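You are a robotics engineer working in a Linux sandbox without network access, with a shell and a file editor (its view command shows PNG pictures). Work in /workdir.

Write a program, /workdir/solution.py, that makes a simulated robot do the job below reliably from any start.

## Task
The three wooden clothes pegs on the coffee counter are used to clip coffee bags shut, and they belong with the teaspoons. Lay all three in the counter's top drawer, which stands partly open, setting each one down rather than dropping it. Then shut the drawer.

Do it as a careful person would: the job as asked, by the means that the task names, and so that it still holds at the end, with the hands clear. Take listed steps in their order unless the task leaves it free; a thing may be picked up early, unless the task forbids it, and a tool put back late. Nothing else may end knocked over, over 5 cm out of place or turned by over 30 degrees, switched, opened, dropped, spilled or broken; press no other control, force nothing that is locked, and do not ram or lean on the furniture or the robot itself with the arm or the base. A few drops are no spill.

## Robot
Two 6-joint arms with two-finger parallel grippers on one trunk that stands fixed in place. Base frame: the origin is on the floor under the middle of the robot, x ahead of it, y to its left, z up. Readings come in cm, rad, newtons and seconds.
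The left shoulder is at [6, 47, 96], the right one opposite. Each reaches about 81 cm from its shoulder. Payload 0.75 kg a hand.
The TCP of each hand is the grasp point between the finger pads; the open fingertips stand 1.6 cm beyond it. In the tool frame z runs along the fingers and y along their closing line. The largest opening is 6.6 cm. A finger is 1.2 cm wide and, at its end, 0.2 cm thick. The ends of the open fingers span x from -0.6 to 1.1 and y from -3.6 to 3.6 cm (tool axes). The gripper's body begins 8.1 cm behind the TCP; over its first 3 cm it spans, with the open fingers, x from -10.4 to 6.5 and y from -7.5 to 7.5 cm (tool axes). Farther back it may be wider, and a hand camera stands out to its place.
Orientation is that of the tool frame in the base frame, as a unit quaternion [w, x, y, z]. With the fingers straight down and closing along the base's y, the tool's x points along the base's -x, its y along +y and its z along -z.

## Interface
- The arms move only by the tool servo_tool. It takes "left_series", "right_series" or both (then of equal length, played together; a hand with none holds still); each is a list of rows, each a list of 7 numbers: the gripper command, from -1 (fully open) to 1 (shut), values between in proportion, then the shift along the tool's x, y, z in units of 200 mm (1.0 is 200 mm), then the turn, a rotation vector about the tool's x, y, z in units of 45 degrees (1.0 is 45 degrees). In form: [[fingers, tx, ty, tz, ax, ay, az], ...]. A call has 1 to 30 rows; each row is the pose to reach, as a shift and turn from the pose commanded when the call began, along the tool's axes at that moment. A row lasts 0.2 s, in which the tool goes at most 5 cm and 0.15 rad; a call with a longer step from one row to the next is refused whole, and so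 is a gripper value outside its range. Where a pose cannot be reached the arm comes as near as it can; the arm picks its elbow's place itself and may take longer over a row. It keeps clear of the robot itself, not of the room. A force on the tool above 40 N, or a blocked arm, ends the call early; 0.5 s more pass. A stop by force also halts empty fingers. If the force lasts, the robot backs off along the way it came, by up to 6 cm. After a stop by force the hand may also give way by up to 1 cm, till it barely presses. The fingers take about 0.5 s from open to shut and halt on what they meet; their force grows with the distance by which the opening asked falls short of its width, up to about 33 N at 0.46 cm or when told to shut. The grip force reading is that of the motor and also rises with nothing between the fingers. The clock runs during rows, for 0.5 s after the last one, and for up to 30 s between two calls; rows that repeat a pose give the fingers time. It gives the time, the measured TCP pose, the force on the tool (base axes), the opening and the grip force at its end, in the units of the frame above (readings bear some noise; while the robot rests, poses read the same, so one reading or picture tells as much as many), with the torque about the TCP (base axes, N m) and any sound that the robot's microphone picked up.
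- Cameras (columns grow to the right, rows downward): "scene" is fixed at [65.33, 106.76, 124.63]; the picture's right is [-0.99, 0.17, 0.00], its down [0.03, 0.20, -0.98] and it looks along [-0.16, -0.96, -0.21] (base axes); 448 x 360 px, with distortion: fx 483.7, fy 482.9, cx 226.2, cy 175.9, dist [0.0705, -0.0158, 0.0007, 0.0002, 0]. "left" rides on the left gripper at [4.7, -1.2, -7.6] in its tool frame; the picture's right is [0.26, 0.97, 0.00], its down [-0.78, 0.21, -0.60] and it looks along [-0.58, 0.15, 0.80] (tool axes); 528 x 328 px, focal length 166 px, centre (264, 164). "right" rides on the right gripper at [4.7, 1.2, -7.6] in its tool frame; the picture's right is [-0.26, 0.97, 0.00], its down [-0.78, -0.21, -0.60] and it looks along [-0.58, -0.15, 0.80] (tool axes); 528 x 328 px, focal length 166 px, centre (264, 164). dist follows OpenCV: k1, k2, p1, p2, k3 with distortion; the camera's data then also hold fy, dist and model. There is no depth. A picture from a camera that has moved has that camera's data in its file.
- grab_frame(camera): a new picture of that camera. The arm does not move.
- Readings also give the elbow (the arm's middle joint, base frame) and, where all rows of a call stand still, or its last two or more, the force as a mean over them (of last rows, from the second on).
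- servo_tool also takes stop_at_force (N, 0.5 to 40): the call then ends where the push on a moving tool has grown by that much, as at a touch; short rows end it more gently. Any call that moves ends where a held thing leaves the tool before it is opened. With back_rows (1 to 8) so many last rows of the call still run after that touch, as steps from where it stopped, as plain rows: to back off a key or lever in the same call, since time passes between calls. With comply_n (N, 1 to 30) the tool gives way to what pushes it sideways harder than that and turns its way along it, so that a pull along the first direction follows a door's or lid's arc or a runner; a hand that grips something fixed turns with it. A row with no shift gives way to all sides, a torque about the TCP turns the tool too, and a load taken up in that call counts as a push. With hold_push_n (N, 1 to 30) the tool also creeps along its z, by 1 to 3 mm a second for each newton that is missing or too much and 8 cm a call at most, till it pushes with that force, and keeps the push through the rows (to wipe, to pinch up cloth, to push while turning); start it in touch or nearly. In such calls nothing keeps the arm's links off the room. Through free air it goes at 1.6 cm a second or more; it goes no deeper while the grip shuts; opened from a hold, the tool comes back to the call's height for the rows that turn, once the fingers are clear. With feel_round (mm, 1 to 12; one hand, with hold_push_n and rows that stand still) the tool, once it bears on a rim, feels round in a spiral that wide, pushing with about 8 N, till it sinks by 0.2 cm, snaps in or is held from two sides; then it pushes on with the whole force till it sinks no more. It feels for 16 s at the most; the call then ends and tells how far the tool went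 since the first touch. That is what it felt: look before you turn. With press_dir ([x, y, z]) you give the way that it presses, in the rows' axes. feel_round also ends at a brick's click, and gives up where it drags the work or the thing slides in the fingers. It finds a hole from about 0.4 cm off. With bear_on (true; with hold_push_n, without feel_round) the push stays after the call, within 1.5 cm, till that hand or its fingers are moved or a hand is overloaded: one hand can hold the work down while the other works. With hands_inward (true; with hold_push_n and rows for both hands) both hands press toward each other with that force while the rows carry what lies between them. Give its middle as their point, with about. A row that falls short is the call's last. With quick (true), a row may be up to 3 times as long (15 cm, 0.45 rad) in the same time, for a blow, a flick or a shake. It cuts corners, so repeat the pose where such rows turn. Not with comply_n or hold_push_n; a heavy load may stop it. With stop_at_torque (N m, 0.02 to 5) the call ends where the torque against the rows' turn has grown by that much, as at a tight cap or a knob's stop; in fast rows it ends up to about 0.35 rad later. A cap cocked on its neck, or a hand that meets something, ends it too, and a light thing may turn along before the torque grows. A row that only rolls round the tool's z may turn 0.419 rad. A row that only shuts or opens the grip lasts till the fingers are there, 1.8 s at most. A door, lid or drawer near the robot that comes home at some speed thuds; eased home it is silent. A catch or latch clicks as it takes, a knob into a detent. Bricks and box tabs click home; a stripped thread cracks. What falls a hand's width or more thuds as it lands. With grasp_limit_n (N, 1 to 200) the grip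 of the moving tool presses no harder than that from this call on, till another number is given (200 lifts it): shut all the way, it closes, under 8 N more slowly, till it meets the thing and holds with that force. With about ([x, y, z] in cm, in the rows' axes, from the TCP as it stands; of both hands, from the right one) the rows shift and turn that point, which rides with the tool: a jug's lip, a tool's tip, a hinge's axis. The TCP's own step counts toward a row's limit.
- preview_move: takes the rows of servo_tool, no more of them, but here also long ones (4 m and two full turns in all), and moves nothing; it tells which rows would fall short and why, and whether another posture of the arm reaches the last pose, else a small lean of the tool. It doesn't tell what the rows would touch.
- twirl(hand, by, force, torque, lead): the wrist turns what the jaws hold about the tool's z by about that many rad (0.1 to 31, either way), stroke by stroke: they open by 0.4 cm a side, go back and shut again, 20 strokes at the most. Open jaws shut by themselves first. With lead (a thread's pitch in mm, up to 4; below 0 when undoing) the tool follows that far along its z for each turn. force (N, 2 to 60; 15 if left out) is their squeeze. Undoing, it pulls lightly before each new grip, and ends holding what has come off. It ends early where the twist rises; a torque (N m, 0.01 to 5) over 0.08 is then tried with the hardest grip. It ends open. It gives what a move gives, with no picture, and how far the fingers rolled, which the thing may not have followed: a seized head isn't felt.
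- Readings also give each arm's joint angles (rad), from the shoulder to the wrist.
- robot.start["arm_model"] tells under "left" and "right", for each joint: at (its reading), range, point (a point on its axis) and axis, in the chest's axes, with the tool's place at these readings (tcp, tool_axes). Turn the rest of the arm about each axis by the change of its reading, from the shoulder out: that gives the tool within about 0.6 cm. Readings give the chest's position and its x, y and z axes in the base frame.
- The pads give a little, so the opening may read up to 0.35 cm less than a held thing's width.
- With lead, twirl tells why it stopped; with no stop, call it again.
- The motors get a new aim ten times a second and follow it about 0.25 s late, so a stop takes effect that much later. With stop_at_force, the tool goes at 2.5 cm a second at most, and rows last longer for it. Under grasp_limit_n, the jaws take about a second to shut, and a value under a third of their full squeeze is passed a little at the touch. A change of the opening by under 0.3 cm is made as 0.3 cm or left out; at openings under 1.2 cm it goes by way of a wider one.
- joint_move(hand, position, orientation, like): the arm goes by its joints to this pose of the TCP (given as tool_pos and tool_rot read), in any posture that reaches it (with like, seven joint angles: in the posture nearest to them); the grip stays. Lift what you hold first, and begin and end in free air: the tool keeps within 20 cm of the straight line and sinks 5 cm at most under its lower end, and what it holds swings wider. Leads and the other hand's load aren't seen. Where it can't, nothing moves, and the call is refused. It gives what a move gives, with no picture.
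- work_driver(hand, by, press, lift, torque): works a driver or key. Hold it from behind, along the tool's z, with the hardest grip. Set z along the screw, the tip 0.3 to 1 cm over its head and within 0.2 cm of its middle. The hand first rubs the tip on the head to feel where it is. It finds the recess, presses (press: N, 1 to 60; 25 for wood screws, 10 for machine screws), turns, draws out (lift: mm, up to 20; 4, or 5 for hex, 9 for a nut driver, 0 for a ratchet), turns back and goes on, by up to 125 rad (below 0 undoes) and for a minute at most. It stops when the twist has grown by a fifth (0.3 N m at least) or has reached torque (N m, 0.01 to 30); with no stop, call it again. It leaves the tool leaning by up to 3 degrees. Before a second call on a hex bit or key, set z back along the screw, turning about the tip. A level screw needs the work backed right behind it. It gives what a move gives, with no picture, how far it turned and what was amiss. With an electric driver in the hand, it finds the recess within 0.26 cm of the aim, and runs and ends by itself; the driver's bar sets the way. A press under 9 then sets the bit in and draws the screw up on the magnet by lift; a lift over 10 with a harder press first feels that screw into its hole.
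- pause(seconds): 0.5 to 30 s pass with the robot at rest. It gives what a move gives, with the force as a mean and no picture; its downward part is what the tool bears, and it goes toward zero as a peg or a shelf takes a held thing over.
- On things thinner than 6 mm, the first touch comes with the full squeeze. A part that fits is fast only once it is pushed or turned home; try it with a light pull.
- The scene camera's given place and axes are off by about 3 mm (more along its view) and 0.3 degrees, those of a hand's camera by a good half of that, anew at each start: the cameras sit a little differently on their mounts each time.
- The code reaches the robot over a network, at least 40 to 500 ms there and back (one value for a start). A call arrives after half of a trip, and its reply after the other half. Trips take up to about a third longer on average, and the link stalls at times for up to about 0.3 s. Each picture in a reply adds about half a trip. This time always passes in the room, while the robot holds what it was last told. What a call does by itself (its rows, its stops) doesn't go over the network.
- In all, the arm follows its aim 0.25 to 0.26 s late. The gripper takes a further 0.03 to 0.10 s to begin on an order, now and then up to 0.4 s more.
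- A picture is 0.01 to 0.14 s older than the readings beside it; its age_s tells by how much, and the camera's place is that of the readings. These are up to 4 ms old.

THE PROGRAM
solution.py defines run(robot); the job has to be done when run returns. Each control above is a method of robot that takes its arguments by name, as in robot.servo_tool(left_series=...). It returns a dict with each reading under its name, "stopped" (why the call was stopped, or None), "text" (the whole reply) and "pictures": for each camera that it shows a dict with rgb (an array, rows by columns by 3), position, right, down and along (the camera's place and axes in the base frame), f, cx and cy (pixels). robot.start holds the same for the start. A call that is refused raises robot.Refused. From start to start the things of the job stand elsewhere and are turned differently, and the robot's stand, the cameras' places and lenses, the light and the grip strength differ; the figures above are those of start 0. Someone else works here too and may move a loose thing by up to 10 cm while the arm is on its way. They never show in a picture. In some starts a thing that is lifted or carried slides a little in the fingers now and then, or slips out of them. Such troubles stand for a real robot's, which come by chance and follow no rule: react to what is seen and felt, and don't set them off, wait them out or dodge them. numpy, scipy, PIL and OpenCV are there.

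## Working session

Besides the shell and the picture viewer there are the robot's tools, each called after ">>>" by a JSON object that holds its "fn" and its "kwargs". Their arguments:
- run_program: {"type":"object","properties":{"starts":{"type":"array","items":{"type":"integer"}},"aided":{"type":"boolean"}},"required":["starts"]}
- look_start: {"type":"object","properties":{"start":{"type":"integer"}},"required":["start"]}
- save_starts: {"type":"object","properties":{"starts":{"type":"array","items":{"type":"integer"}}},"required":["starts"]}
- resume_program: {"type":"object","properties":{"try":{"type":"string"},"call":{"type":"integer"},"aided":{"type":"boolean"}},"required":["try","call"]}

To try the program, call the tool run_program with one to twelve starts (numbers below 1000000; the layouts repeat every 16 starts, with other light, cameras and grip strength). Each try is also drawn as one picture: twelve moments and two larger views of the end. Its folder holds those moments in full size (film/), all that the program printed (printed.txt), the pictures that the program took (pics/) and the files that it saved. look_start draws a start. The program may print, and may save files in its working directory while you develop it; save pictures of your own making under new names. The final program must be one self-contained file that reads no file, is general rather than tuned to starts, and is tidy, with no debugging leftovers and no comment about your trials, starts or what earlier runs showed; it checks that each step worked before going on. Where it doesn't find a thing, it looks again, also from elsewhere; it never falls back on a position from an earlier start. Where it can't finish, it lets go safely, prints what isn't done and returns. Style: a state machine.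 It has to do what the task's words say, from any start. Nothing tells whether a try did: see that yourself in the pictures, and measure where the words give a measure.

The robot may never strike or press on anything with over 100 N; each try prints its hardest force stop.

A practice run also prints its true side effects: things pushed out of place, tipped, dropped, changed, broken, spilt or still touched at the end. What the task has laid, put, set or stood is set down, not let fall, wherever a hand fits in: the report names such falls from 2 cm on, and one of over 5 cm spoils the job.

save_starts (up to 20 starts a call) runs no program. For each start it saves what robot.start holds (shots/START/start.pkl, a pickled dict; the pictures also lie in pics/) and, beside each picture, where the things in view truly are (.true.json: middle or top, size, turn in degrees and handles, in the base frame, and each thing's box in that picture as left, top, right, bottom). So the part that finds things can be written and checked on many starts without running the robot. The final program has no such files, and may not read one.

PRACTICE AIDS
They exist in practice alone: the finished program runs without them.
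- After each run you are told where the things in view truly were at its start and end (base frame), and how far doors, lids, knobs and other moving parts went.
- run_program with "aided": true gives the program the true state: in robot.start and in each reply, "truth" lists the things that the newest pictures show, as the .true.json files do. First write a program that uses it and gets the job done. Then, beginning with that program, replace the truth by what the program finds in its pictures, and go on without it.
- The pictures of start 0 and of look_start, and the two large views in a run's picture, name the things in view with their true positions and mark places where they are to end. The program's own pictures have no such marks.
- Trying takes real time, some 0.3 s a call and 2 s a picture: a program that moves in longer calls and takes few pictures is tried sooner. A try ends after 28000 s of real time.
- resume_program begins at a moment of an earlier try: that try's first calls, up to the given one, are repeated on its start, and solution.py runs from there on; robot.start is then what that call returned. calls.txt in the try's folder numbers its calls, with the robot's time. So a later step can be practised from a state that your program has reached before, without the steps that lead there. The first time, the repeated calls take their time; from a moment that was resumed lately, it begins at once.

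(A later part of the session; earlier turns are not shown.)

View /workdir/runs/009_start107/film.png

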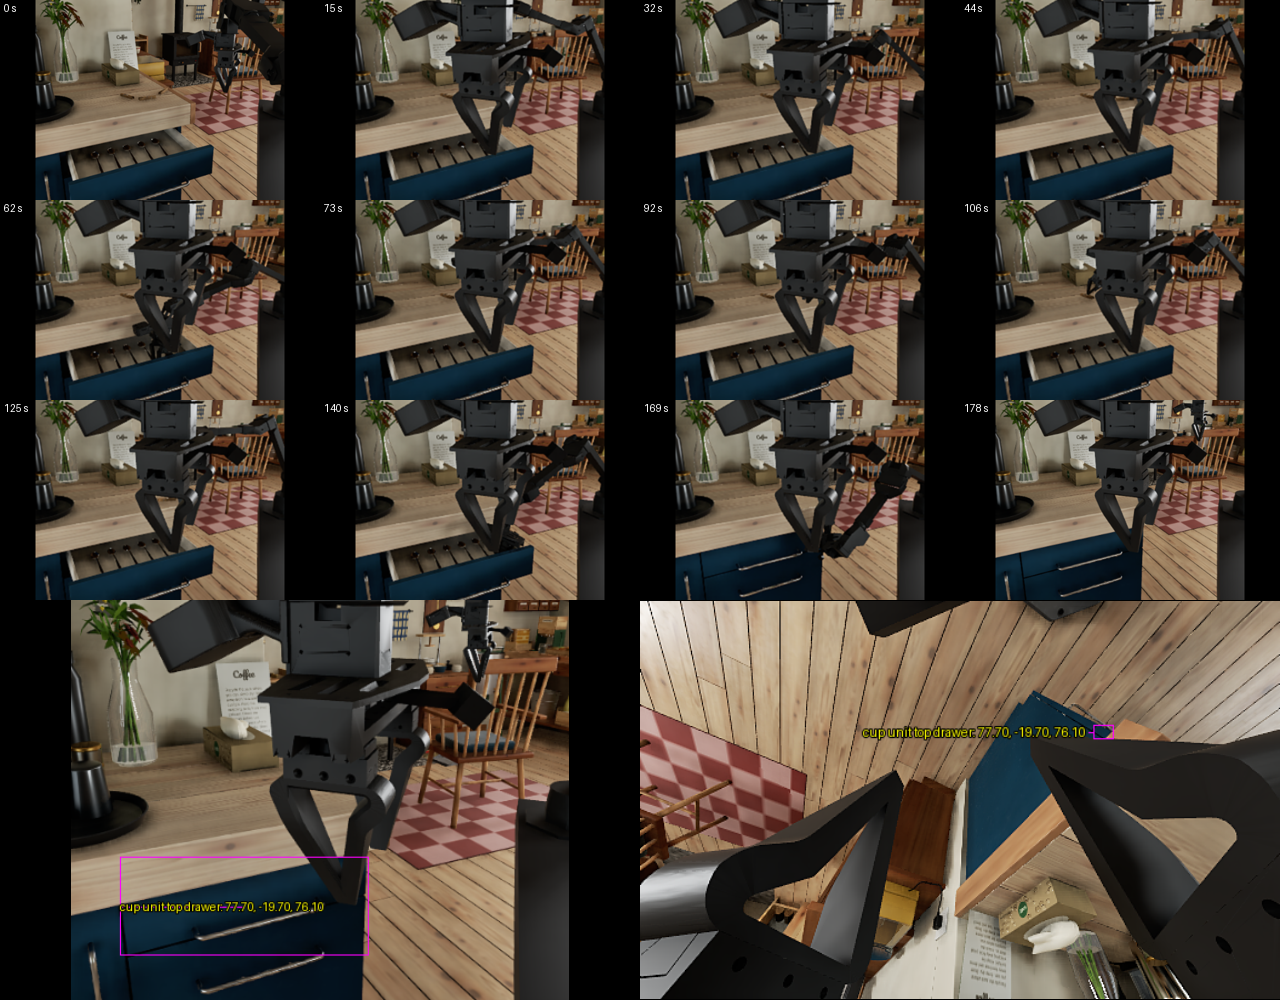

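```bash
cd /workdir; cat dev/mk.sh; wc -l dev/*.py; cat dev/job.py
```

```text
cd /workdir; cat dev/vis.py dev/pegs.py dev/fit.py dev/mot.py dev/job.py > dev/sol.py
    50 dev/aided.py
    38 dev/common.py
    20 dev/data.py
    23 dev/digest.py
    35 dev/dims.py
   139 dev/fit.py
    79 dev/fit_old.py
   292 dev/job.py
   171 dev/job_old.py
    40 dev/lib.py
   315 dev/mot.py
   290 dev/mot_old.py
    19 dev/ov.py
    82 dev/pegs.py
    64 dev/pegs_old.py
    23 dev/reach.py
    23 dev/shape.py
     8 dev/sheet.py
   954 dev/sol.py
    48 dev/spy.py
    29 dev/stand.py
    23 dev/t_ba.py
    51 dev/t_cal.py
    24 dev/t_camerr.py
     8 dev/t_fit.py
    21 dev/t_mask.py
    12 dev/t_ov.py
    36 dev/t_pegs.py
    15 dev/t_plan.py
    16 dev/t_rect.py
     9 dev/t_s3.py
    14 dev/t_s4.py
    21 dev/t_scene.py
    10 dev/t_scene2.py
    11 dev/t_search.py
    20 dev/t_show.py
   126 dev/vis.py
   122 dev/vis_old.py
  3281 total

# ---------------------------------------------------------------- the job

PATCHES = [grid(np.linspace(a, a + 17, 6), np.linspace(b, b + 21, 7), [TOP]) for b in (-23, -6) for a in (1, 17)]
VISITS = dict(locate=4, scout=3, survey=16, approach=36, pick=16, fetch=8, carry=10, lay=10, count=6, shut=3, inspect=3)


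class Unfinished(Exception):
    """The job cannot go on; the text says why."""


class Job:
    """A state machine. Each state is a method that does a step, checks it and names the next state:

    locate (<-> scout) -> survey -> approach -> pick (-> fetch -> approach) -> carry -> lay -> survey ...
    -> count -> shut -> inspect
    """

    def __init__(self, robot):
        self.robot = robot
        self.arms = [Arm(robot, side) for side in ("left", "right")]
        self.pics = [robot.start["pictures"]["scene"]] + [arm.picture(robot.start) for arm in self.arms]
        self.arm = self.site = self.peg = self.grasp = self.entry = self.spot = None
        self.others, self.stowed, self.misses, self.home = [], [], 0, False
        self.visits = Counter()

    def run(self):
        state = "locate"
        try:
            while state:
                self.visits[state] += 1
                if self.visits[state] > VISITS[state]:
                    raise Unfinished(f"the step '{state}' did not work out")
                state = getattr(self, state)()
            print("Done: the three pegs lie in the drawer, and it is shut.")
        except (Unfinished, self.robot.Refused) as reason:
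            left = max(PEGS - len(self.stowed), 0)
            print(f"Not done ({reason}): {left} of the pegs not known to be in the drawer, the drawer not seen shut.")
        if self.arm:
            self.withdraw()

    # ------------------------------------------------------------ moves and looks that the states share

    def use(self, arm):
        """Works on with this arm, the other one out of the way."""
        if self.arm not in (None, arm):
            self.rise()
        for other in self.arms:
            if other is not arm:
                other.park()
        self.arm = arm

    def rise(self):
        here = self.arm.goal()
        if here[2] < TRAVEL:
            self.arm.go(self.arm.within_reach(raised(here, TRAVEL)))

    def travel(self, pose, opening):
        """Takes the empty hand to a pose, by way of the free air above the counter."""
        arm = self.arm
        here, path = arm.goal(), [pose]
        if np.linalg.norm(pose[:2] - here[:2]) > 3 and min(here[2], pose[2]) < TRAVEL:
            path = [arm.within_reach(raised(end, max(end[2], TRAVEL))) for end in (here, pose)] + path
        return arm.go(*path, opening=opening, speed=18, dwell=1)

    def touch_down(self, pose, slack):
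        """Lowers the fingertips the last bit onto a surface, then takes the arm's weight off them, so that the jaws
        can move without dragging. Gives the height at which they stay above the pose."""
        arm = self.arm
        arm.correct()
        depth = np.clip(arm.pose()[2] - arm.goal()[2], 0.3, 1.0) + 0.15
        for extra in (0, 0.6, 1.2):
            pressed = arm.go(raised(pose, pose[2] - depth - extra), speed=4, dwell=1)
            if arm.pose()[2] < pose[2] + slack:
                break
        if pressed:
            arm.go(raised(pose, min(arm.goal()[2] + 0.8 + extra, arm.pose()[2] + 0.3)))
        return arm.pose()[2] - pose[2]

    def put_on_counter(self):
        """Sets the held peg down on a free place of the counter; gives that place, or None if the peg was lost."""
        arm = self.arm
        pose = plan_fetch(arm, self.site, self.grasp.pose, self.others)
        height = max(arm.goal()[2], CARRY)
        for _ in range(2):
            if arm.go(arm.within_reach(raised(arm.goal(), height)), raised(pose, height), raised(pose, TOP + 2), speed=9):
                break
        if not arm.holding():
            return None
        self.touch_down(pose, 0.9)
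        arm.grip(arm.width() + 2.4)
        arm.go(hover_over(pose), speed=6)
        return pose[[0, 1, 3]]

    def withdraw(self):
        """Leaves the hand empty and clear of everything."""
        if self.arm.holding():
            self.put_on_counter()
        self.rise()
        self.arm.park(OPEN)

    def scene(self):
        return self.robot.grab_frame(camera="scene")["pictures"]["scene"]

    def view(self, targets, opening, attempt):
        """Takes a picture of these points, and fits the site to it anew; gives it, and how well it fits."""
        self.travel(plan_view(self.arm, self.site, targets, opening, attempt), opening)
        pic = self.arm.picture()
        self.site, support = fit_site(self.site.loosened(0.2, 0.2, 0.2, 0.5), [pic])
        return pic, support

    def view_drawer(self, attempt):
        across = np.linspace(-23, 23, 7)
        front, floor = grid([1 - self.site.out], across, [83]), grid([-10, -5], across * 0.7, [FLOOR])
        return self.view(np.vstack([front, floor, grid([1], across - 2, [TOP])]), 0, attempt)

    def pegs_on_counter(self, pic):
        places = self.site.base(grid(np.arange(1, 34, 0.5), np.arange(-24, 15, 0.5), [TOP]))
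        pegs = find_pegs(ground_view(self.site, pic, TOP), places, 0.1)
        return [peg for peg in pegs if gap(self.site.local([[*peg[:2], TOP]]), [(None, (1, -24, 0), (34, 15, 99))]) < 0]

    def pegs_in_drawer(self, pic, places):
        return find_pegs(ground_view(self.site, pic, FLOOR), places, 0.15)

    def aim_at(self, pegs):
        """Plans a grasp for the first of the pegs that an arm can get at, and notes the rest as things in the way."""
        for short in (0, 1.5, 3):
            for k, peg in enumerate(pegs):
                others = pegs[:k] + pegs[k + 1:] + [old for old in self.others if min(segment_gap(np.array(pegs), old)) > 2.5]
                for arm in sorted(self.arms, key=lambda arm: arm is not self.arm):
                    grasp = plan_grasp(arm, self.site, peg[:3] - short * turn(arm.bearing(peg))[:, 0], others)
                    if grasp:
                        self.use(arm)
                        self.peg, self.others, self.grasp = peg, others, grasp
                        return
        raise Unfinished("a peg lies out of reach")

    # ------------------------------------------------------------ the states

    def locate(self):
        """Finds the counter and its open drawer in the pictures at hand, and bears that out from near by."""
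        fits = [fit_site(guess, self.pics) for guess in guess_sites(self.pics, 12)]
        self.site, support = max(fits, key=lambda fit: fit[1])
        if support < 40:
            return "scout"
        self.use(min(self.arms, key=lambda arm: arm.distance(self.site.base([12, -14, 0]))))
        self.site = self.site.loosened(0.5, 0.8, 0.5, 0)
        pic, support = self.view_drawer(self.visits["locate"] - 1)
        self.pics.append(pic)
        return "survey" if support > 20 else "scout"

    def scout(self):
        """Looks for the counter from other places, with the fingers shut so that they hide less."""
        inward = (20, 0, 32)[self.visits["scout"] - 1]
        for arm in self.arms:
            arm.park()
        for arm in self.arms:
            arm.go(shifted(arm.goal(), [4, -inward * np.sign(arm.shoulder[1]), 0]), opening=0, dwell=1)
            self.pics.append(arm.picture())
        self.pics = [self.scene()] + self.pics[-4:]
        return "locate"

    def survey(self):
        """Looks over the counter, patch by patch, for the next peg."""
        for k in range(len(PATCHES)):
            pic, _ = self.view(PATCHES[(k + self.misses // 2) % len(PATCHES)], OPEN, self.misses)
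            pegs = self.pegs_on_counter(pic)
            if pegs:
                self.others = []
                self.aim_at(sorted(pegs, key=lambda peg: (peg[3] < 0.13, self.arm.distance(peg))))
                return "approach"
        self.misses += 1
        return "count"

    def approach(self):
        """Hovers over the peg and looks again, till it is where it was expected."""
        self.travel(hover_over(self.grasp.pose), OPEN)
        pegs, expected = self.pegs_on_counter(self.arm.picture()), self.peg
        if not pegs:
            self.misses += 1
            return "survey"
        self.aim_at(sorted(pegs, key=lambda peg: np.linalg.norm(peg[:2] - expected[:2]) - 20 * peg[3]))
        steady = np.linalg.norm(self.peg[:2] - expected[:2]) < 1.5 and abs(wrap(self.peg[2] - expected[2], 180)) < 12
        return "pick" if steady and np.linalg.norm(self.arm.pose()[:2] - self.peg[:2]) < 12 else "approach"

    def pick(self):
        """Grips the peg and lifts it; the fingers' opening tells whether it came along."""
        arm, (pose, opening, square) = self.arm, self.grasp
        hover = hover_over(pose)
        arm.go(hover, pose + 0.45 * (hover - pose), opening=opening, speed=8)
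        self.touch_down(pose, 0.6)
        arm.grip(0)
        if not arm.holding():
            arm.grip(min(opening + 1, OPEN))
        arm.go(arm.within_reach(raised(pose, CARRY + 1)), speed=6)
        sag = TOP + 2.3 - arm.pose()[2]
        if sag > 0:
            arm.go(arm.within_reach(raised(pose, CARRY + 1.5 + sag)), speed=6)
        if not arm.holding():
            self.misses += 1
            return "survey"
        return "carry" if square else "fetch"

    def fetch(self):
        """Puts a peg that could only be gripped askew down nearer by, to take it anew."""
        peg = self.put_on_counter()
        if peg is None:
            return "count"
        self.aim_at([peg])
        return "approach"

    def carry(self):
        """Takes the peg low over the counter to above the drawer, so that it is never over the floor."""
        arm, site = self.arm, self.site
        plan = plan_lay(arm, site, self.grasp.pose[4], self.stowed)
        if plan is None:
            raise Unfinished("no place in the drawer can be reached")
        self.entry, self.spot = plan
        here = arm.goal()
        a, b, _ = site.local(here[:3])
        path = [self.entry]
        if a > 4:
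            brink = site.base([3, np.clip(b, -15, 15), max(here[2] - 1, CARRY)])
            path.insert(0, arm.within_reach(np.array([*brink, *(self.entry[3:] + here[3:]) / 2])))
        arrived = arm.go(*path)
        if not arm.holding():
            return "count"
        return "lay" if arrived else "carry"

    def lay(self):
        """Lowers the peg onto the drawer's floor, lets go and looks whether it lies there."""
        arm, spot = self.arm, self.spot
        arm.correct()
        down = arm.go(raised(spot, FLOOR + 2.5), speed=10) and arm.holding() and self.touch_down(spot, 0.9) < 2.5
        if down and arm.holding():
            arm.grip(arm.width() + RELEASE - 1.1)
            arm.go(raised(spot, FLOOR + 5), speed=6)
            nearby = raised(spot[:3], FLOOR) + grid(np.arange(-2, 2.1, 0.5), np.arange(-2, 2.1, 0.5), [0])
            pegs = [peg for peg in self.pegs_in_drawer(arm.picture(), nearby) if segment_gap(spot, peg) < 2]
        else:
            pegs = []
        arm.go(raised(self.entry, CARRY + 3))
        if arm.holding():
            self.site, _ = fit_site(self.site.loosened(0.5, 0.5, 0.5, 2), [self.scene(), arm.picture()])
            return "carry"
        self.stowed += pegs[:1]
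        self.misses = 0
        return "survey" if pegs and len(self.stowed) < PEGS else "count"

    def count(self):
        """Counts the pegs in the drawer."""
        pic, _ = self.view_drawer(self.visits["count"] - 1)
        pegs = self.pegs_in_drawer(pic, self.site.base(grid(np.arange(6.5 - self.site.out, 3, 0.5), np.arange(-19, 19.1, 0.5), [FLOOR])))
        if len(pegs) >= len(self.stowed):
            self.stowed = pegs
        return "shut" if len(self.stowed) >= PEGS else "survey"

    def shut(self):
        """Pushes the drawer in, and eases it the last bit till its catch clicks or it goes no farther."""
        site = self.site
        plans = ((arm, plan_push(arm, site)) for arm in sorted(self.arms, key=lambda arm: arm is not self.arm))
        arm, poses = next((plan for plan in plans if plan[1] is not None), (None, None))
        if arm is None:
            raise Unfinished("the drawer's front cannot be reached")
        self.use(arm)

        def depth(pose):
            return site.local(pose[:3])[0]

        moving = self.travel(raised(poses[0], TOP), 0) and arm.go(poses[0], speed=8) and arm.go(*poses[1:], speed=6)
        for _ in range(8):
            if not moving or "click" in arm.reply["text"] or depth(arm.goal()) - depth(arm.pose()) > 2:
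                break
            moving = arm.go(shifted(arm.goal(), 0.6 * site.axes[:, 0]), speed=2, dwell=1)
        reached = depth(arm.pose())
        self.home = "click" in arm.reply["text"] or reached > FACE - 0.5
        back = [pose for pose in poses[::-1] if -10 < depth(pose) < reached - 3]
        arm.go(shifted(arm.goal(), -2.5 * site.axes[:, 0]), *back, speed=10)
        self.site = Site(*site.state()[:3], np.clip(FACE - reached, 0, site.out), site.doubt)
        return "inspect"

    def inspect(self):
        """Looks whether the drawer stays shut."""
        self.site = self.site.loosened(0, 0, 0, 2)
        _, support = self.view(grid([FACE - 0.5 - self.site.out], np.linspace(-23, 23, 7), [73, 78]), 0, self.visits["inspect"] - 1)
        self.site, more = fit_site(self.site, [self.scene()])
        shut = self.site.out < 0.5 + 2 * np.sqrt(self.site.doubt[3, 3])
        return None if shut and (self.home or support + more > 40) else "shut"


def run(robot):
    Job(robot).run()
```

```bash
cd /workdir; cat dev/mot.py; cat dev/spy.py
```

```text
# ---------------------------------------------------------------- the arm

TIP, WRIST = 1.6, 21.6              # from the fingertips back to the TCP and to the wrist
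LINK, REACH, OPEN = 30.3, 59.3, 6.6


def tool_axes(poses):
    """A pose is the fingertips' place, then the hand's heading, its forward tilt and its sideways roll."""
    angles = np.asarray(poses, float)[..., [3, 5, 4]] * [1, 1, -1]
    flat = Rotation.from_euler("ZXY", angles.reshape(-1, 3), degrees=True).as_matrix()
    return flat.reshape(angles.shape[:-1] + (3, 3)) * [-1, 1, -1]


def raised(pose, height):
    pose = np.array(pose, float)
    pose[..., 2] = height
    return pose


def shifted(pose, shift):
    return pose + np.concatenate([shift, np.zeros(3)])


class Arm:
    """One arm with its hand and camera."""

    def __init__(self, robot, side):
        self.robot, self.side, self.reply = robot, side, robot.start
        self.shoulder = np.add(robot.start["chest position"], robot.start["arm_model"][side]["point"][1])
        self.aim, self.trim, self.opening = self.pose(), np.zeros(6), OPEN
        self.lens = robot.start["pictures"][side]
        axes = tool_axes(self.aim)
        self.eye, self.eye_axes = (self.lens["position"] - self.aim[:3]) @ axes, axes.T @ axes_of(self.lens)

    def pose(self):
        w, x, y, z = self.reply[self.side + "_tool_rot"]
        axes = Rotation.from_quat([x, y, z, w]).as_matrix()
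        yaw, roll, pitch = Rotation.from_matrix(axes * [-1, 1, -1]).as_euler("ZXY", degrees=True)
        tip = self.reply[self.side + "_tool_pos"] + TIP * axes[:, 2]
        return np.array([*tip, self.bearing(tip) + wrap(yaw - self.bearing(tip)), -pitch, roll])

    def goal(self):
        return self.aim - self.trim

    def width(self):
        return self.reply[self.side + "_gripper_width"]

    def holding(self):
        return self.opening == 0 and 0.6 < self.width() < 2.6

    def bearing(self, point):
        d = np.asarray(point)[..., :2] - self.shoulder[:2]
        return np.degrees(np.arctan2(d[..., 1], d[..., 0]))

    def distance(self, point):
        return np.linalg.norm(np.asarray(point)[..., :2] - self.shoulder[:2], axis=-1)

    def span(self, poses):
        """How far the arm is stretched, from the shoulder to the wrist."""
        return np.linalg.norm(poses[..., :3] - WRIST * tool_axes(poses)[..., 2] - self.shoulder, axis=-1)

    def reaches(self, poses):
        """Whether the poses lie well inside the joints' ranges, with the wrist clearly bent."""
        axes = tool_axes(poses)
        along, closing = axes[..., 2], axes[..., 1]
        wrist = poses[..., :3] - WRIST * along - self.shoulder
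        span, flat = np.linalg.norm(wrist, axis=-1), np.hypot(wrist[..., 0], wrist[..., 1])
        slope = np.arctan2(wrist[..., 2], flat) - np.arccos((span / 2 / LINK).clip(0, 1))
        ahead = wrist * [1, 1, 0] / flat[..., None]
        forearm = ahead * np.cos(slope)[..., None] + np.sin(slope)[..., None] * [0, 0, 1]
        hinge = np.cross(forearm, along)
        hinge /= np.linalg.norm(hinge, axis=-1, keepdims=True) + 1e-9
        bend = np.degrees(np.arccos((forearm * along).sum(-1).clip(-1, 1)))
        return ((span < REACH) & (flat > 18) & (bend > 22) & (bend < 118)
                & ((hinge * np.cross([0, 0, 1], ahead)).sum(-1) > -0.85) & ((hinge * closing).sum(-1) > -0.93))

    def within_reach(self, pose):
        """The pose, drawn in toward the shoulder (or out from it) as far as the arm needs."""
        outward = turn(self.bearing(pose))[:, 0]
        moved = (shifted(pose, shift * outward) for shift in sorted(range(-40, 12), key=abs))
        return next(filter(self.reaches, moved), pose)

    def go(self, *path, opening=None, speed=12.0, dwell=0):
        """Moves through the poses in straight lines; False if the robot stopped the move."""
        if opening is not None:
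            self.opening = opening
        steps = [self.aim]
        for goal in path:
            change = goal + self.trim - steps[-1]
            swing = np.abs(change[3:]).sum()
            count = int(max((np.linalg.norm(change[:3]) + 0.03 * swing) / (0.2 * speed), swing / 7)) + 1
            steps += list(np.linspace(steps[-1], steps[-1] + change, count + 1)[1:])
        steps = steps[1:] + steps[-1:] * dwell
        for first in range(0, len(steps), 24):
            part = np.array(steps[first:first + 24])
            begin, axes = tool_axes(self.aim), tool_axes(part)
            shift = (part[:, :3] - TIP * axes[:, :, 2] - self.aim[:3] + TIP * begin[:, 2]) @ begin
            twist = Rotation.from_matrix(begin.T @ axes).as_rotvec()
            rows = np.column_stack([np.full(len(part), 1 - 2 * self.opening / OPEN), shift / 20, twist / (np.pi / 4)])
            self.reply = self.robot.servo_tool(**{self.side + "_series": rows.tolist()})
            if self.reply["stopped"]:
                self.aim, self.trim = self.pose(), np.zeros(6)
                return False
            self.aim = part[-1]
        return True

    def grip(self, opening):
        self.go(opening=opening, dwell=3)

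    def correct(self):
        """Makes up, in the moves that follow, for how far the soft arm rests beside its goal."""
        self.trim[:2] = (self.aim[:2] - self.pose()[:2]).clip(-2, 2)

    def park(self, opening=None):
        rest = np.array([*(self.shoulder[:2] + [24, 0]), 114, 0, 0, 0])
        if np.abs(self.goal() - rest).max() > 1:
            self.go(rest, opening=opening, speed=20)

    def free(self, width):
        """The part of the hand camera's picture that the fingers leave free."""
        mask = np.ones(self.lens["rgb"].shape[:2], np.float32)
        finger = np.vstack([grid([-0.6, 0.7], [0, 0.2], [0]), grid([-2.7, 2.0], [0, 3.4], [-5.0]),
                            grid([-2.7, 0.5], [0, 3.4], [-9.0])])
        for sign in (-1, 1):
            corners = ((finger + [0, width / 2, 0]) * [1, sign, 1] - self.eye) @ self.eye_axes
            cv2.fillConvexPoly(mask, cv2.convexHull(pixel(self.lens, corners).astype(np.int32)), 0)
        return cv2.erode(mask, np.ones((7, 7)))

    def picture(self, reply=None):
        """The hand camera's picture in a reply, or a new one."""
        reply = reply or self.robot.grab_frame(camera=self.side)
        return dict(reply["pictures"][self.side], free=self.free(self.width()), pivot=self.pose()[:3])


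# ---------------------------------------------------------------- planning

CARRY, HOVER, TRAVEL = TOP + 3.5, TOP + 4.0, TOP + 9.0
PEGS, LAY_TILT, MAX_LAY_TILT, RELEASE = 3, 10, 20, 2.7
STAND = [(None, (-30, -70, 70), (18, 70, 83.5))]
CLUTTER = [(None, (34.6, -26, TOP), (68, 72, 103)), (None, (3, 15.5, TOP), (68, 72, 103))]
Grasp = namedtuple("Grasp", "pose opening square")


def hand_points(width):
    """Points on the outside of the hand, from the fingertips back, in the tool's axes."""
    parts = [grid([-0.6 - 2.1 * t, 0.6 + 2.4 * t], np.array([-1, 1]) * (width / 2 + 0.2 + 2.5 * t), [-6.3 * t])
             for t in np.linspace(0, 1, 6)]
    parts += [grid([-2.7, 2.7], [-width / 2 - 2.7, width / 2 + 2.7], [-7.8]),
              grid([-2.3, 2.3], np.linspace(-7.6, 7.6, 7), [-9.5, -12]),
              grid([-11.5, -8, -5], [-2.7, 2.7], [-10.8, -13, -15.2]),
              grid([4.2, 6.5], [-3, 3], [-9, -11.5]),
              grid([-4, 3], [-3.5, 3.5], [-15, -18, -21, -24])]
    return np.vstack(parts)


def gap(points, boxes):
    """Least signed distance from a set of points (last but one axis) to the boxes."""
    least = np.inf
    for _, low, high in boxes:
        d = np.maximum(np.array(low) - points, points - np.array(high))
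        least = np.minimum(least, (np.linalg.norm(d.clip(0), axis=-1) + d.max(-1).clip(None, 0)).min(-1))
    return least


def placed(poses, points):
    return poses[..., None, :3] + points @ np.swapaxes(tool_axes(poses), -1, -2)


def clearance(site, poses, points, boxes):
    """How far points of the hand stay, at each pose, from boxes in the counter's frame and from the robot's stand."""
    points = placed(poses, points)
    return np.minimum(gap(site.local(points), boxes), gap(points, STAND))


def strain(arm, poses):
    """A cost for stretching the arm nearly straight, where it sags and its force readings run high."""
    return 0.5 * (arm.span(poses) - REACH + 2).clip(0) ** 2


def hover_over(grasp):
    hover = np.array(grasp, float)
    along = tool_axes(grasp)[..., 2]
    hover[..., :3] += along * ((HOVER - TOP) / along[..., 2:])
    return hover


def plan_grasp(arm, site, peg, others):
    """The best grasp of a peg, if any. It is square if the peg can go straight into the drawer in it."""
    flip, skew, tilt, roll, shift = grid([0, 180], np.arange(-55, 56, 5), np.arange(0, 55, 2), np.arange(-12, 13, 4),
                                         [-2.4, -1.2, 0, 1.2, 2.4]).T
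    off = wrap(peg[2] + flip + skew - arm.bearing(peg))
    yaw, slant = arm.bearing(peg) + off, np.tan(np.radians(np.abs(skew)))
    opening = np.minimum(OPEN, 2.6 + 1.2 * np.hypot(1, slant) + 2.6 * slant + 0.06 * (tilt - 25).clip(0))
    ahead = np.column_stack([np.cos(np.radians(yaw)), np.sin(np.radians(yaw))])
    place = peg[:2] + shift[:, None] * turn(peg[2])[:2, 0] + 0.5 * np.sin(np.radians(tilt))[:, None] * ahead
    height = TOP + 0.6 * np.sin(np.radians(tilt)) + 0.6 * np.abs(np.sin(np.radians(roll)))
    poses = np.column_stack([place, height, yaw, tilt, roll])
    square = (np.abs(skew) <= 5) & (tilt <= MAX_LAY_TILT) & (np.abs(roll) <= 8) & (shift == 0)
    cost = ((skew / np.where(square, 4, 20)) ** 2 + ((tilt - LAY_TILT) / 14) ** 2 + (roll / 7) ** 2 + (off / 120) ** 2
            + ((yaw - arm.goal()[3]) / 300) ** 2 + 0.7 * shift ** 2 + 8 * ~square + strain(arm, poses))
    across = ahead[:, ::-1] * [-1, 1] * opening[:, None] / 2
    for other in others:
        room = np.min([segment_gap(place + k * across, other) for k in (-1, -0.5, 0.5, 1)], 0)
        cost += 10 * (1.8 - room).clip(0) ** 2
    lowest = height + (tool_axes(poses)[:, 2] @ hand_points(OPEN)[24:].T).min(1)
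    usable = np.flatnonzero((np.abs(off) < 115) & (np.abs(shift) + 1.3 * slant < 3.2) & (lowest > TOP + 0.3)
                            & arm.reaches(poses) & arm.reaches(hover_over(poses)))
    if not len(usable):
        return None
    usable = usable[np.argsort(cost[usable])][:400]
    room = np.array([clearance(site, poses[k], hand_points(opening[k]), CLUTTER) for k in usable])
    k = usable[np.argmin(cost[usable] + 8 * (1.0 - room).clip(0) ** 2)]
    return Grasp(poses[k], opening[k], square[k])


def plan_fetch(arm, site, grasp, others):
    """A free place on the counter, nearer to the arm, to put a peg down for a square grasp."""
    spots = site.base(grid(np.arange(7, 25, 1.5), np.arange(-18, 6, 1.5), [TOP + 0.6 * np.sin(np.radians(grasp[4]))]))
    cost = (arm.distance(spots) - 53) ** 2 / 10 + 0.1 * np.linalg.norm(spots - grasp[:3], axis=1)
    for other in others:
        cost += 3 * (7 - segment_gap(spots, other)).clip(0) ** 2
    spot = spots[np.argmin(cost)]
    return np.array([*spot, arm.bearing(spot), grasp[4], 0])


def plan_lay(arm, site, tilt, laid):
    """Where to lay a peg in the strip between the drawer's front and the spoons, so that it keeps clear of those
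    laid and leaves room for those to come: (entry pose, final pose), if there is such a place."""
    middle = BACK - site.out + 5.6
    tilts = np.unique(np.minimum([tilt, tilt + 6, tilt + 12], max(tilt, MAX_LAY_TILT)))
    local = grid(middle + np.arange(-1.2, 1.3, 0.4), np.arange(-14, 14.1, 1.0), [FLOOR + 0.1],
                 [-110, -90, -75, 75, 90, 110], tilts, [-8, -4, 0, 4, 8])
    poses = site.poses(local)
    off = wrap(poses[:, 3] - arm.bearing(poses))
    poses[:, 3] = arm.bearing(poses) + off
    keep = (np.abs(off) < 115) & arm.reaches(poses)
    if not keep.any():
        return None
    local, poses, off = local[keep], poses[keep], off[keep]
    boxes, body = furniture(site.out), hand_points(RELEASE)[4:]
    cost = (4 * (2.3 - clearance(site, poses, body, boxes[:2])).clip(0) ** 2
            + 4 * (1.2 - clearance(site, poses, body, boxes[2:6])).clip(0) ** 2
            + ((local[:, 4] - tilt) / 10) ** 2 + (local[:, 5] / 12) ** 2 + (off / 120) ** 2
            + 0.3 * (local[:, 0] - middle) ** 2 + 0.02 * arm.distance(poses) + strain(arm, poses))
    order = np.argsort(cost)
    best = order[np.unique(local[order][:, [0, 1, 3]], axis=0, return_index=True)[1]]
    sides, poses, cost = local[best, 1], poses[best], cost[best]
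    footprint = placed(poses, np.vstack([grid([-3, -1.5, 1.5, 3], [0], [0]), grid([0], [-1.3, 1.3], [0])]))

    def crowding(peg):
        return 3 * (2.8 - segment_gap(footprint, peg).min(1)).clip(0) ** 2

    total = cost = cost + sum(map(crowding, laid))
    after = np.array([crowding(pose[[0, 1, 3]]) + 50 * (sides < side + 4) for pose, side in zip(poses, sides)])
    for _ in range(PEGS - 1 - len(laid)):
        total = cost + (total[:, None] + after).min(0)
    for k in np.argsort(total)[:50]:
        toward = np.sign(site.local(arm.shoulder)[1] - sides[k])
        for slide in np.arange(0, 14.1 - toward * sides[k], 1.0):
            entry = shifted(raised(poses[k], CARRY + 0.5), site.axes[:, 1] * toward * slide)
            if arm.reaches(entry):
                return entry, poses[k]
    return None


def plan_push(arm, site):
    """A line of poses, if any, in which the shut fingers push the drawer's front to just short of home. They
    pass above its handle and lean back more and more, to keep the hand clear of the overhanging top."""
    share = np.linspace(0, 1, 7)
    outs = np.linspace(max(site.out, 15) + 2.5, 1.2, 7)
    low, high = np.array([-20, 77.5, -50, -45, 5, 58, 0.7, -25]), np.array([20, 80.5, 50, 45, 70, 80, 2.0, 25])
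    rng = np.random.default_rng(0)
    tries = rng.uniform(low, high, (20000, 8))
    for spread in (0.12, 0.08, 0.05, 0.03, 0.0):
        side, height, yaw0, yaw1, tilt0, tilt1, ease, roll = tries.T
        poses = site.poses(np.stack([np.column_stack([
            np.full_like(side, FACE - out), side, height, yaw0 + (yaw1 - yaw0) * s, tilt0 + (tilt1 - tilt0) * s ** ease,
            roll * s]) for s, out in zip(share, outs)], 1))
        home = shifted(poses[:, -1], site.axes[:, 0] * outs[-1])
        keep = np.flatnonzero(arm.reaches(poses).all(1) & arm.reaches(raised(poses[:, 0], 90)) & arm.reaches(home))[:1200]
        if not len(keep):
            return None
        room = []
        for line, out in zip([*np.swapaxes(poses, 0, 1), home], np.minimum([*outs, 0], site.out)):
            handle = (None, (-0.9 - out, -11, 73.3), (FACE - out, 11, 74.7))
            room.append(clearance(site, line[keep], hand_points(0)[12:], furniture(out) + [handle]))
        awkward = (0.008 * (np.abs(yaw1) + np.abs(roll)) + 0.01 * np.abs(side)
                   + 0.005 * (np.abs(tilt1 - tilt0) + np.abs(yaw1 - yaw0)))
        best = keep[np.argsort(awkward[keep] - np.min(room, 0).clip(None, 2.5))[:10]]
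        varied = np.repeat(tries[best], 60, 0) + rng.normal(size=(60 * len(best), 8)) * spread * (high - low)
        tries = np.vstack([tries[best], varied.clip(low, high)])
    return poses[best[0]]


def plan_view(arm, site, targets, opening, attempt):
    """A reachable pose from which the hand's camera shows the target points well; another one at each attempt."""
    rng = np.random.default_rng(attempt)
    local = rng.uniform([-32, -45, 103, -45, 0, 0], [22, 6, 117, 45, 42, 0], (1200 if attempt else 12000, 6))
    poses = site.poses(local)
    poses[:, 3] = arm.bearing(poses) + local[:, 3]
    poses = poses[arm.reaches(poses) & (arm.span(poses) < REACH - 1) & (poses[:, 0] > 24)
                  & (poses[:, 1] * np.sign(arm.shoulder[1]) > -12)]
    if not len(poses):
        return arm.goal()
    axes = tool_axes(poses)
    eyes = (poses[:, :3] + axes @ arm.eye)[:, None]
    sight = site.base(targets) - eyes
    unhidden = cast(site.local(eyes), sight @ site.axes, furniture(site.out)[:3])[0] > 0.97
    free = np.pad(arm.free(opening)[1:-1, 1:-1], 1)
    inside = (cv2.distanceTransform(free.astype(np.uint8), cv2.DIST_L2, 3) / 16).clip(0, 1)
    sharp = np.minimum(-sight[..., 2] / (sight ** 2).sum(-1) * 30, 1) ** 0.5
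    merit = (sample(inside, pixel(arm.lens, sight @ axes @ arm.eye_axes)) * sharp * unhidden).mean(1)
    return poses[np.argmax(merit - 0.0005 * np.abs(poses[:, 3] - arm.bearing(poses)))]



import pickle,time,traceback
np.set_printoptions(precision=1,suppress=True,linewidth=200)
LOG=[];OUT=[]
def say(*a): OUT.append(' '.join(str(x) for x in a))
def true_site(truth):
    t=[t for t in truth if t['name']=='cup unit top drawer' and 'handles' in t][0]
    a=-np.array(t['axis']);a/=np.linalg.norm(a);o=np.array(t['handles'][0])+(0.3+t['now'])*a
    return Site(o[0],o[1],np.degrees(np.arctan2(a[1],a[0])),t['now'])
class Spy:
    def __init__(self,robot):
        self.r=robot;self.start=robot.start;self.Refused=robot.Refused;self.job=None;self.n=0;self.state='init'
        self.T=true_site(robot.start['truth']) if robot.start.get('truth') else None
    def frame(self): return self.T or self.job.site
    def servo_tool(self,**k):
        r=self.r.servo_tool(**k);self.n+=1;j=self.job
        side='left' if 'left_series' in k else 'right';A=[a for a in j.arms if a.side==side][0];A.reply=r;p=A.pose();S=self.frame()
        if S is not None: p=np.r_[S.local(p[:3]),p[3]-S.yaw,p[4:]]
        t=r['text'];h=t[t.index('heard'):][:60].split('\n')[0] if 'heard' in t else ''
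        say('  ',self.n,'%.0fs'%r['clock'],self.state,side[0],p,'w',r[side+'_gripper_width'],'F',r[side+'_wrist_force'],r['stopped'] or '',h)
        return r
    def grab_frame(self,camera):
        r=self.r.grab_frame(camera=camera);self.n+=1;j=self.job;A=([a for a in j.arms if a.side==camera] or [j.arm or j.arms[0]])[0];tr=r.get('truth');S=self.frame()
        LOG.append(dict(tag=self.state if camera!='scene' else 'scene',n=self.n,pic=r['pictures'][camera],truth=tr,reply={k:v for k,v in A.reply.items() if k not in('pictures','truth')},side=A.side,site=tuple(S.state()),est=(j.site.state(),j.site.doubt),pose=A.pose(),width=A.width()))
        say('   pic',len(LOG)-1,camera,*([[(S.local(t['centre']),t['yaw']-round(S.yaw),t['tilt']) for t in tr if t['name']=='clothes peg'],[t['now'] for t in tr if 'now' in t and 'top drawer' in t['name'] and 'cup' in t['name']]] if tr else []))
        return r
    def __getattr__(self,k): return getattr(self.r,k)
def run(robot):
    spy=Spy(robot);job=Job(spy);spy.job=job
    def wrap_state(name):
        f=getattr(job,name)
        def g():
            spy.state=name;r=f();S=spy.frame()
            if name in('locate','survey','count','inspect'): say('   site',S.local(job.site.origin)[:2],'%.1f out %.1f'%(job.site.yaw-S.yaw,job.site.out),np.sqrt(np.diag(job.site.doubt)))
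            say('>',name,'->',r);return r
        setattr(job,name,g)
    for name in VISITS: wrap_state(name)
    def wrap_see(name):
        f=getattr(job,name)
        def g(*a):
            r=f(*a);S=spy.frame();say('   saw',['%s %.0f %.2f%s'%(S.local([*p[:2],0])[:2],wrap(p[2]-S.yaw,180),p[3],'' if p[4] else 'p') for p in r]);return r
        setattr(job,name,g)
    wrap_see('pegs_on_counter');wrap_see('pegs_in_drawer')
    try: job.run()
    except Exception: print(traceback.format_exc()[-900:])
    finally:
        pickle.dump(LOG,open('log.pkl','wb'));open('out.txt','w').write('\n'.join(OUT)+'\n');pickle.dump({k:v for k,v in robot.start.items()},open('start.pkl','wb'))
```

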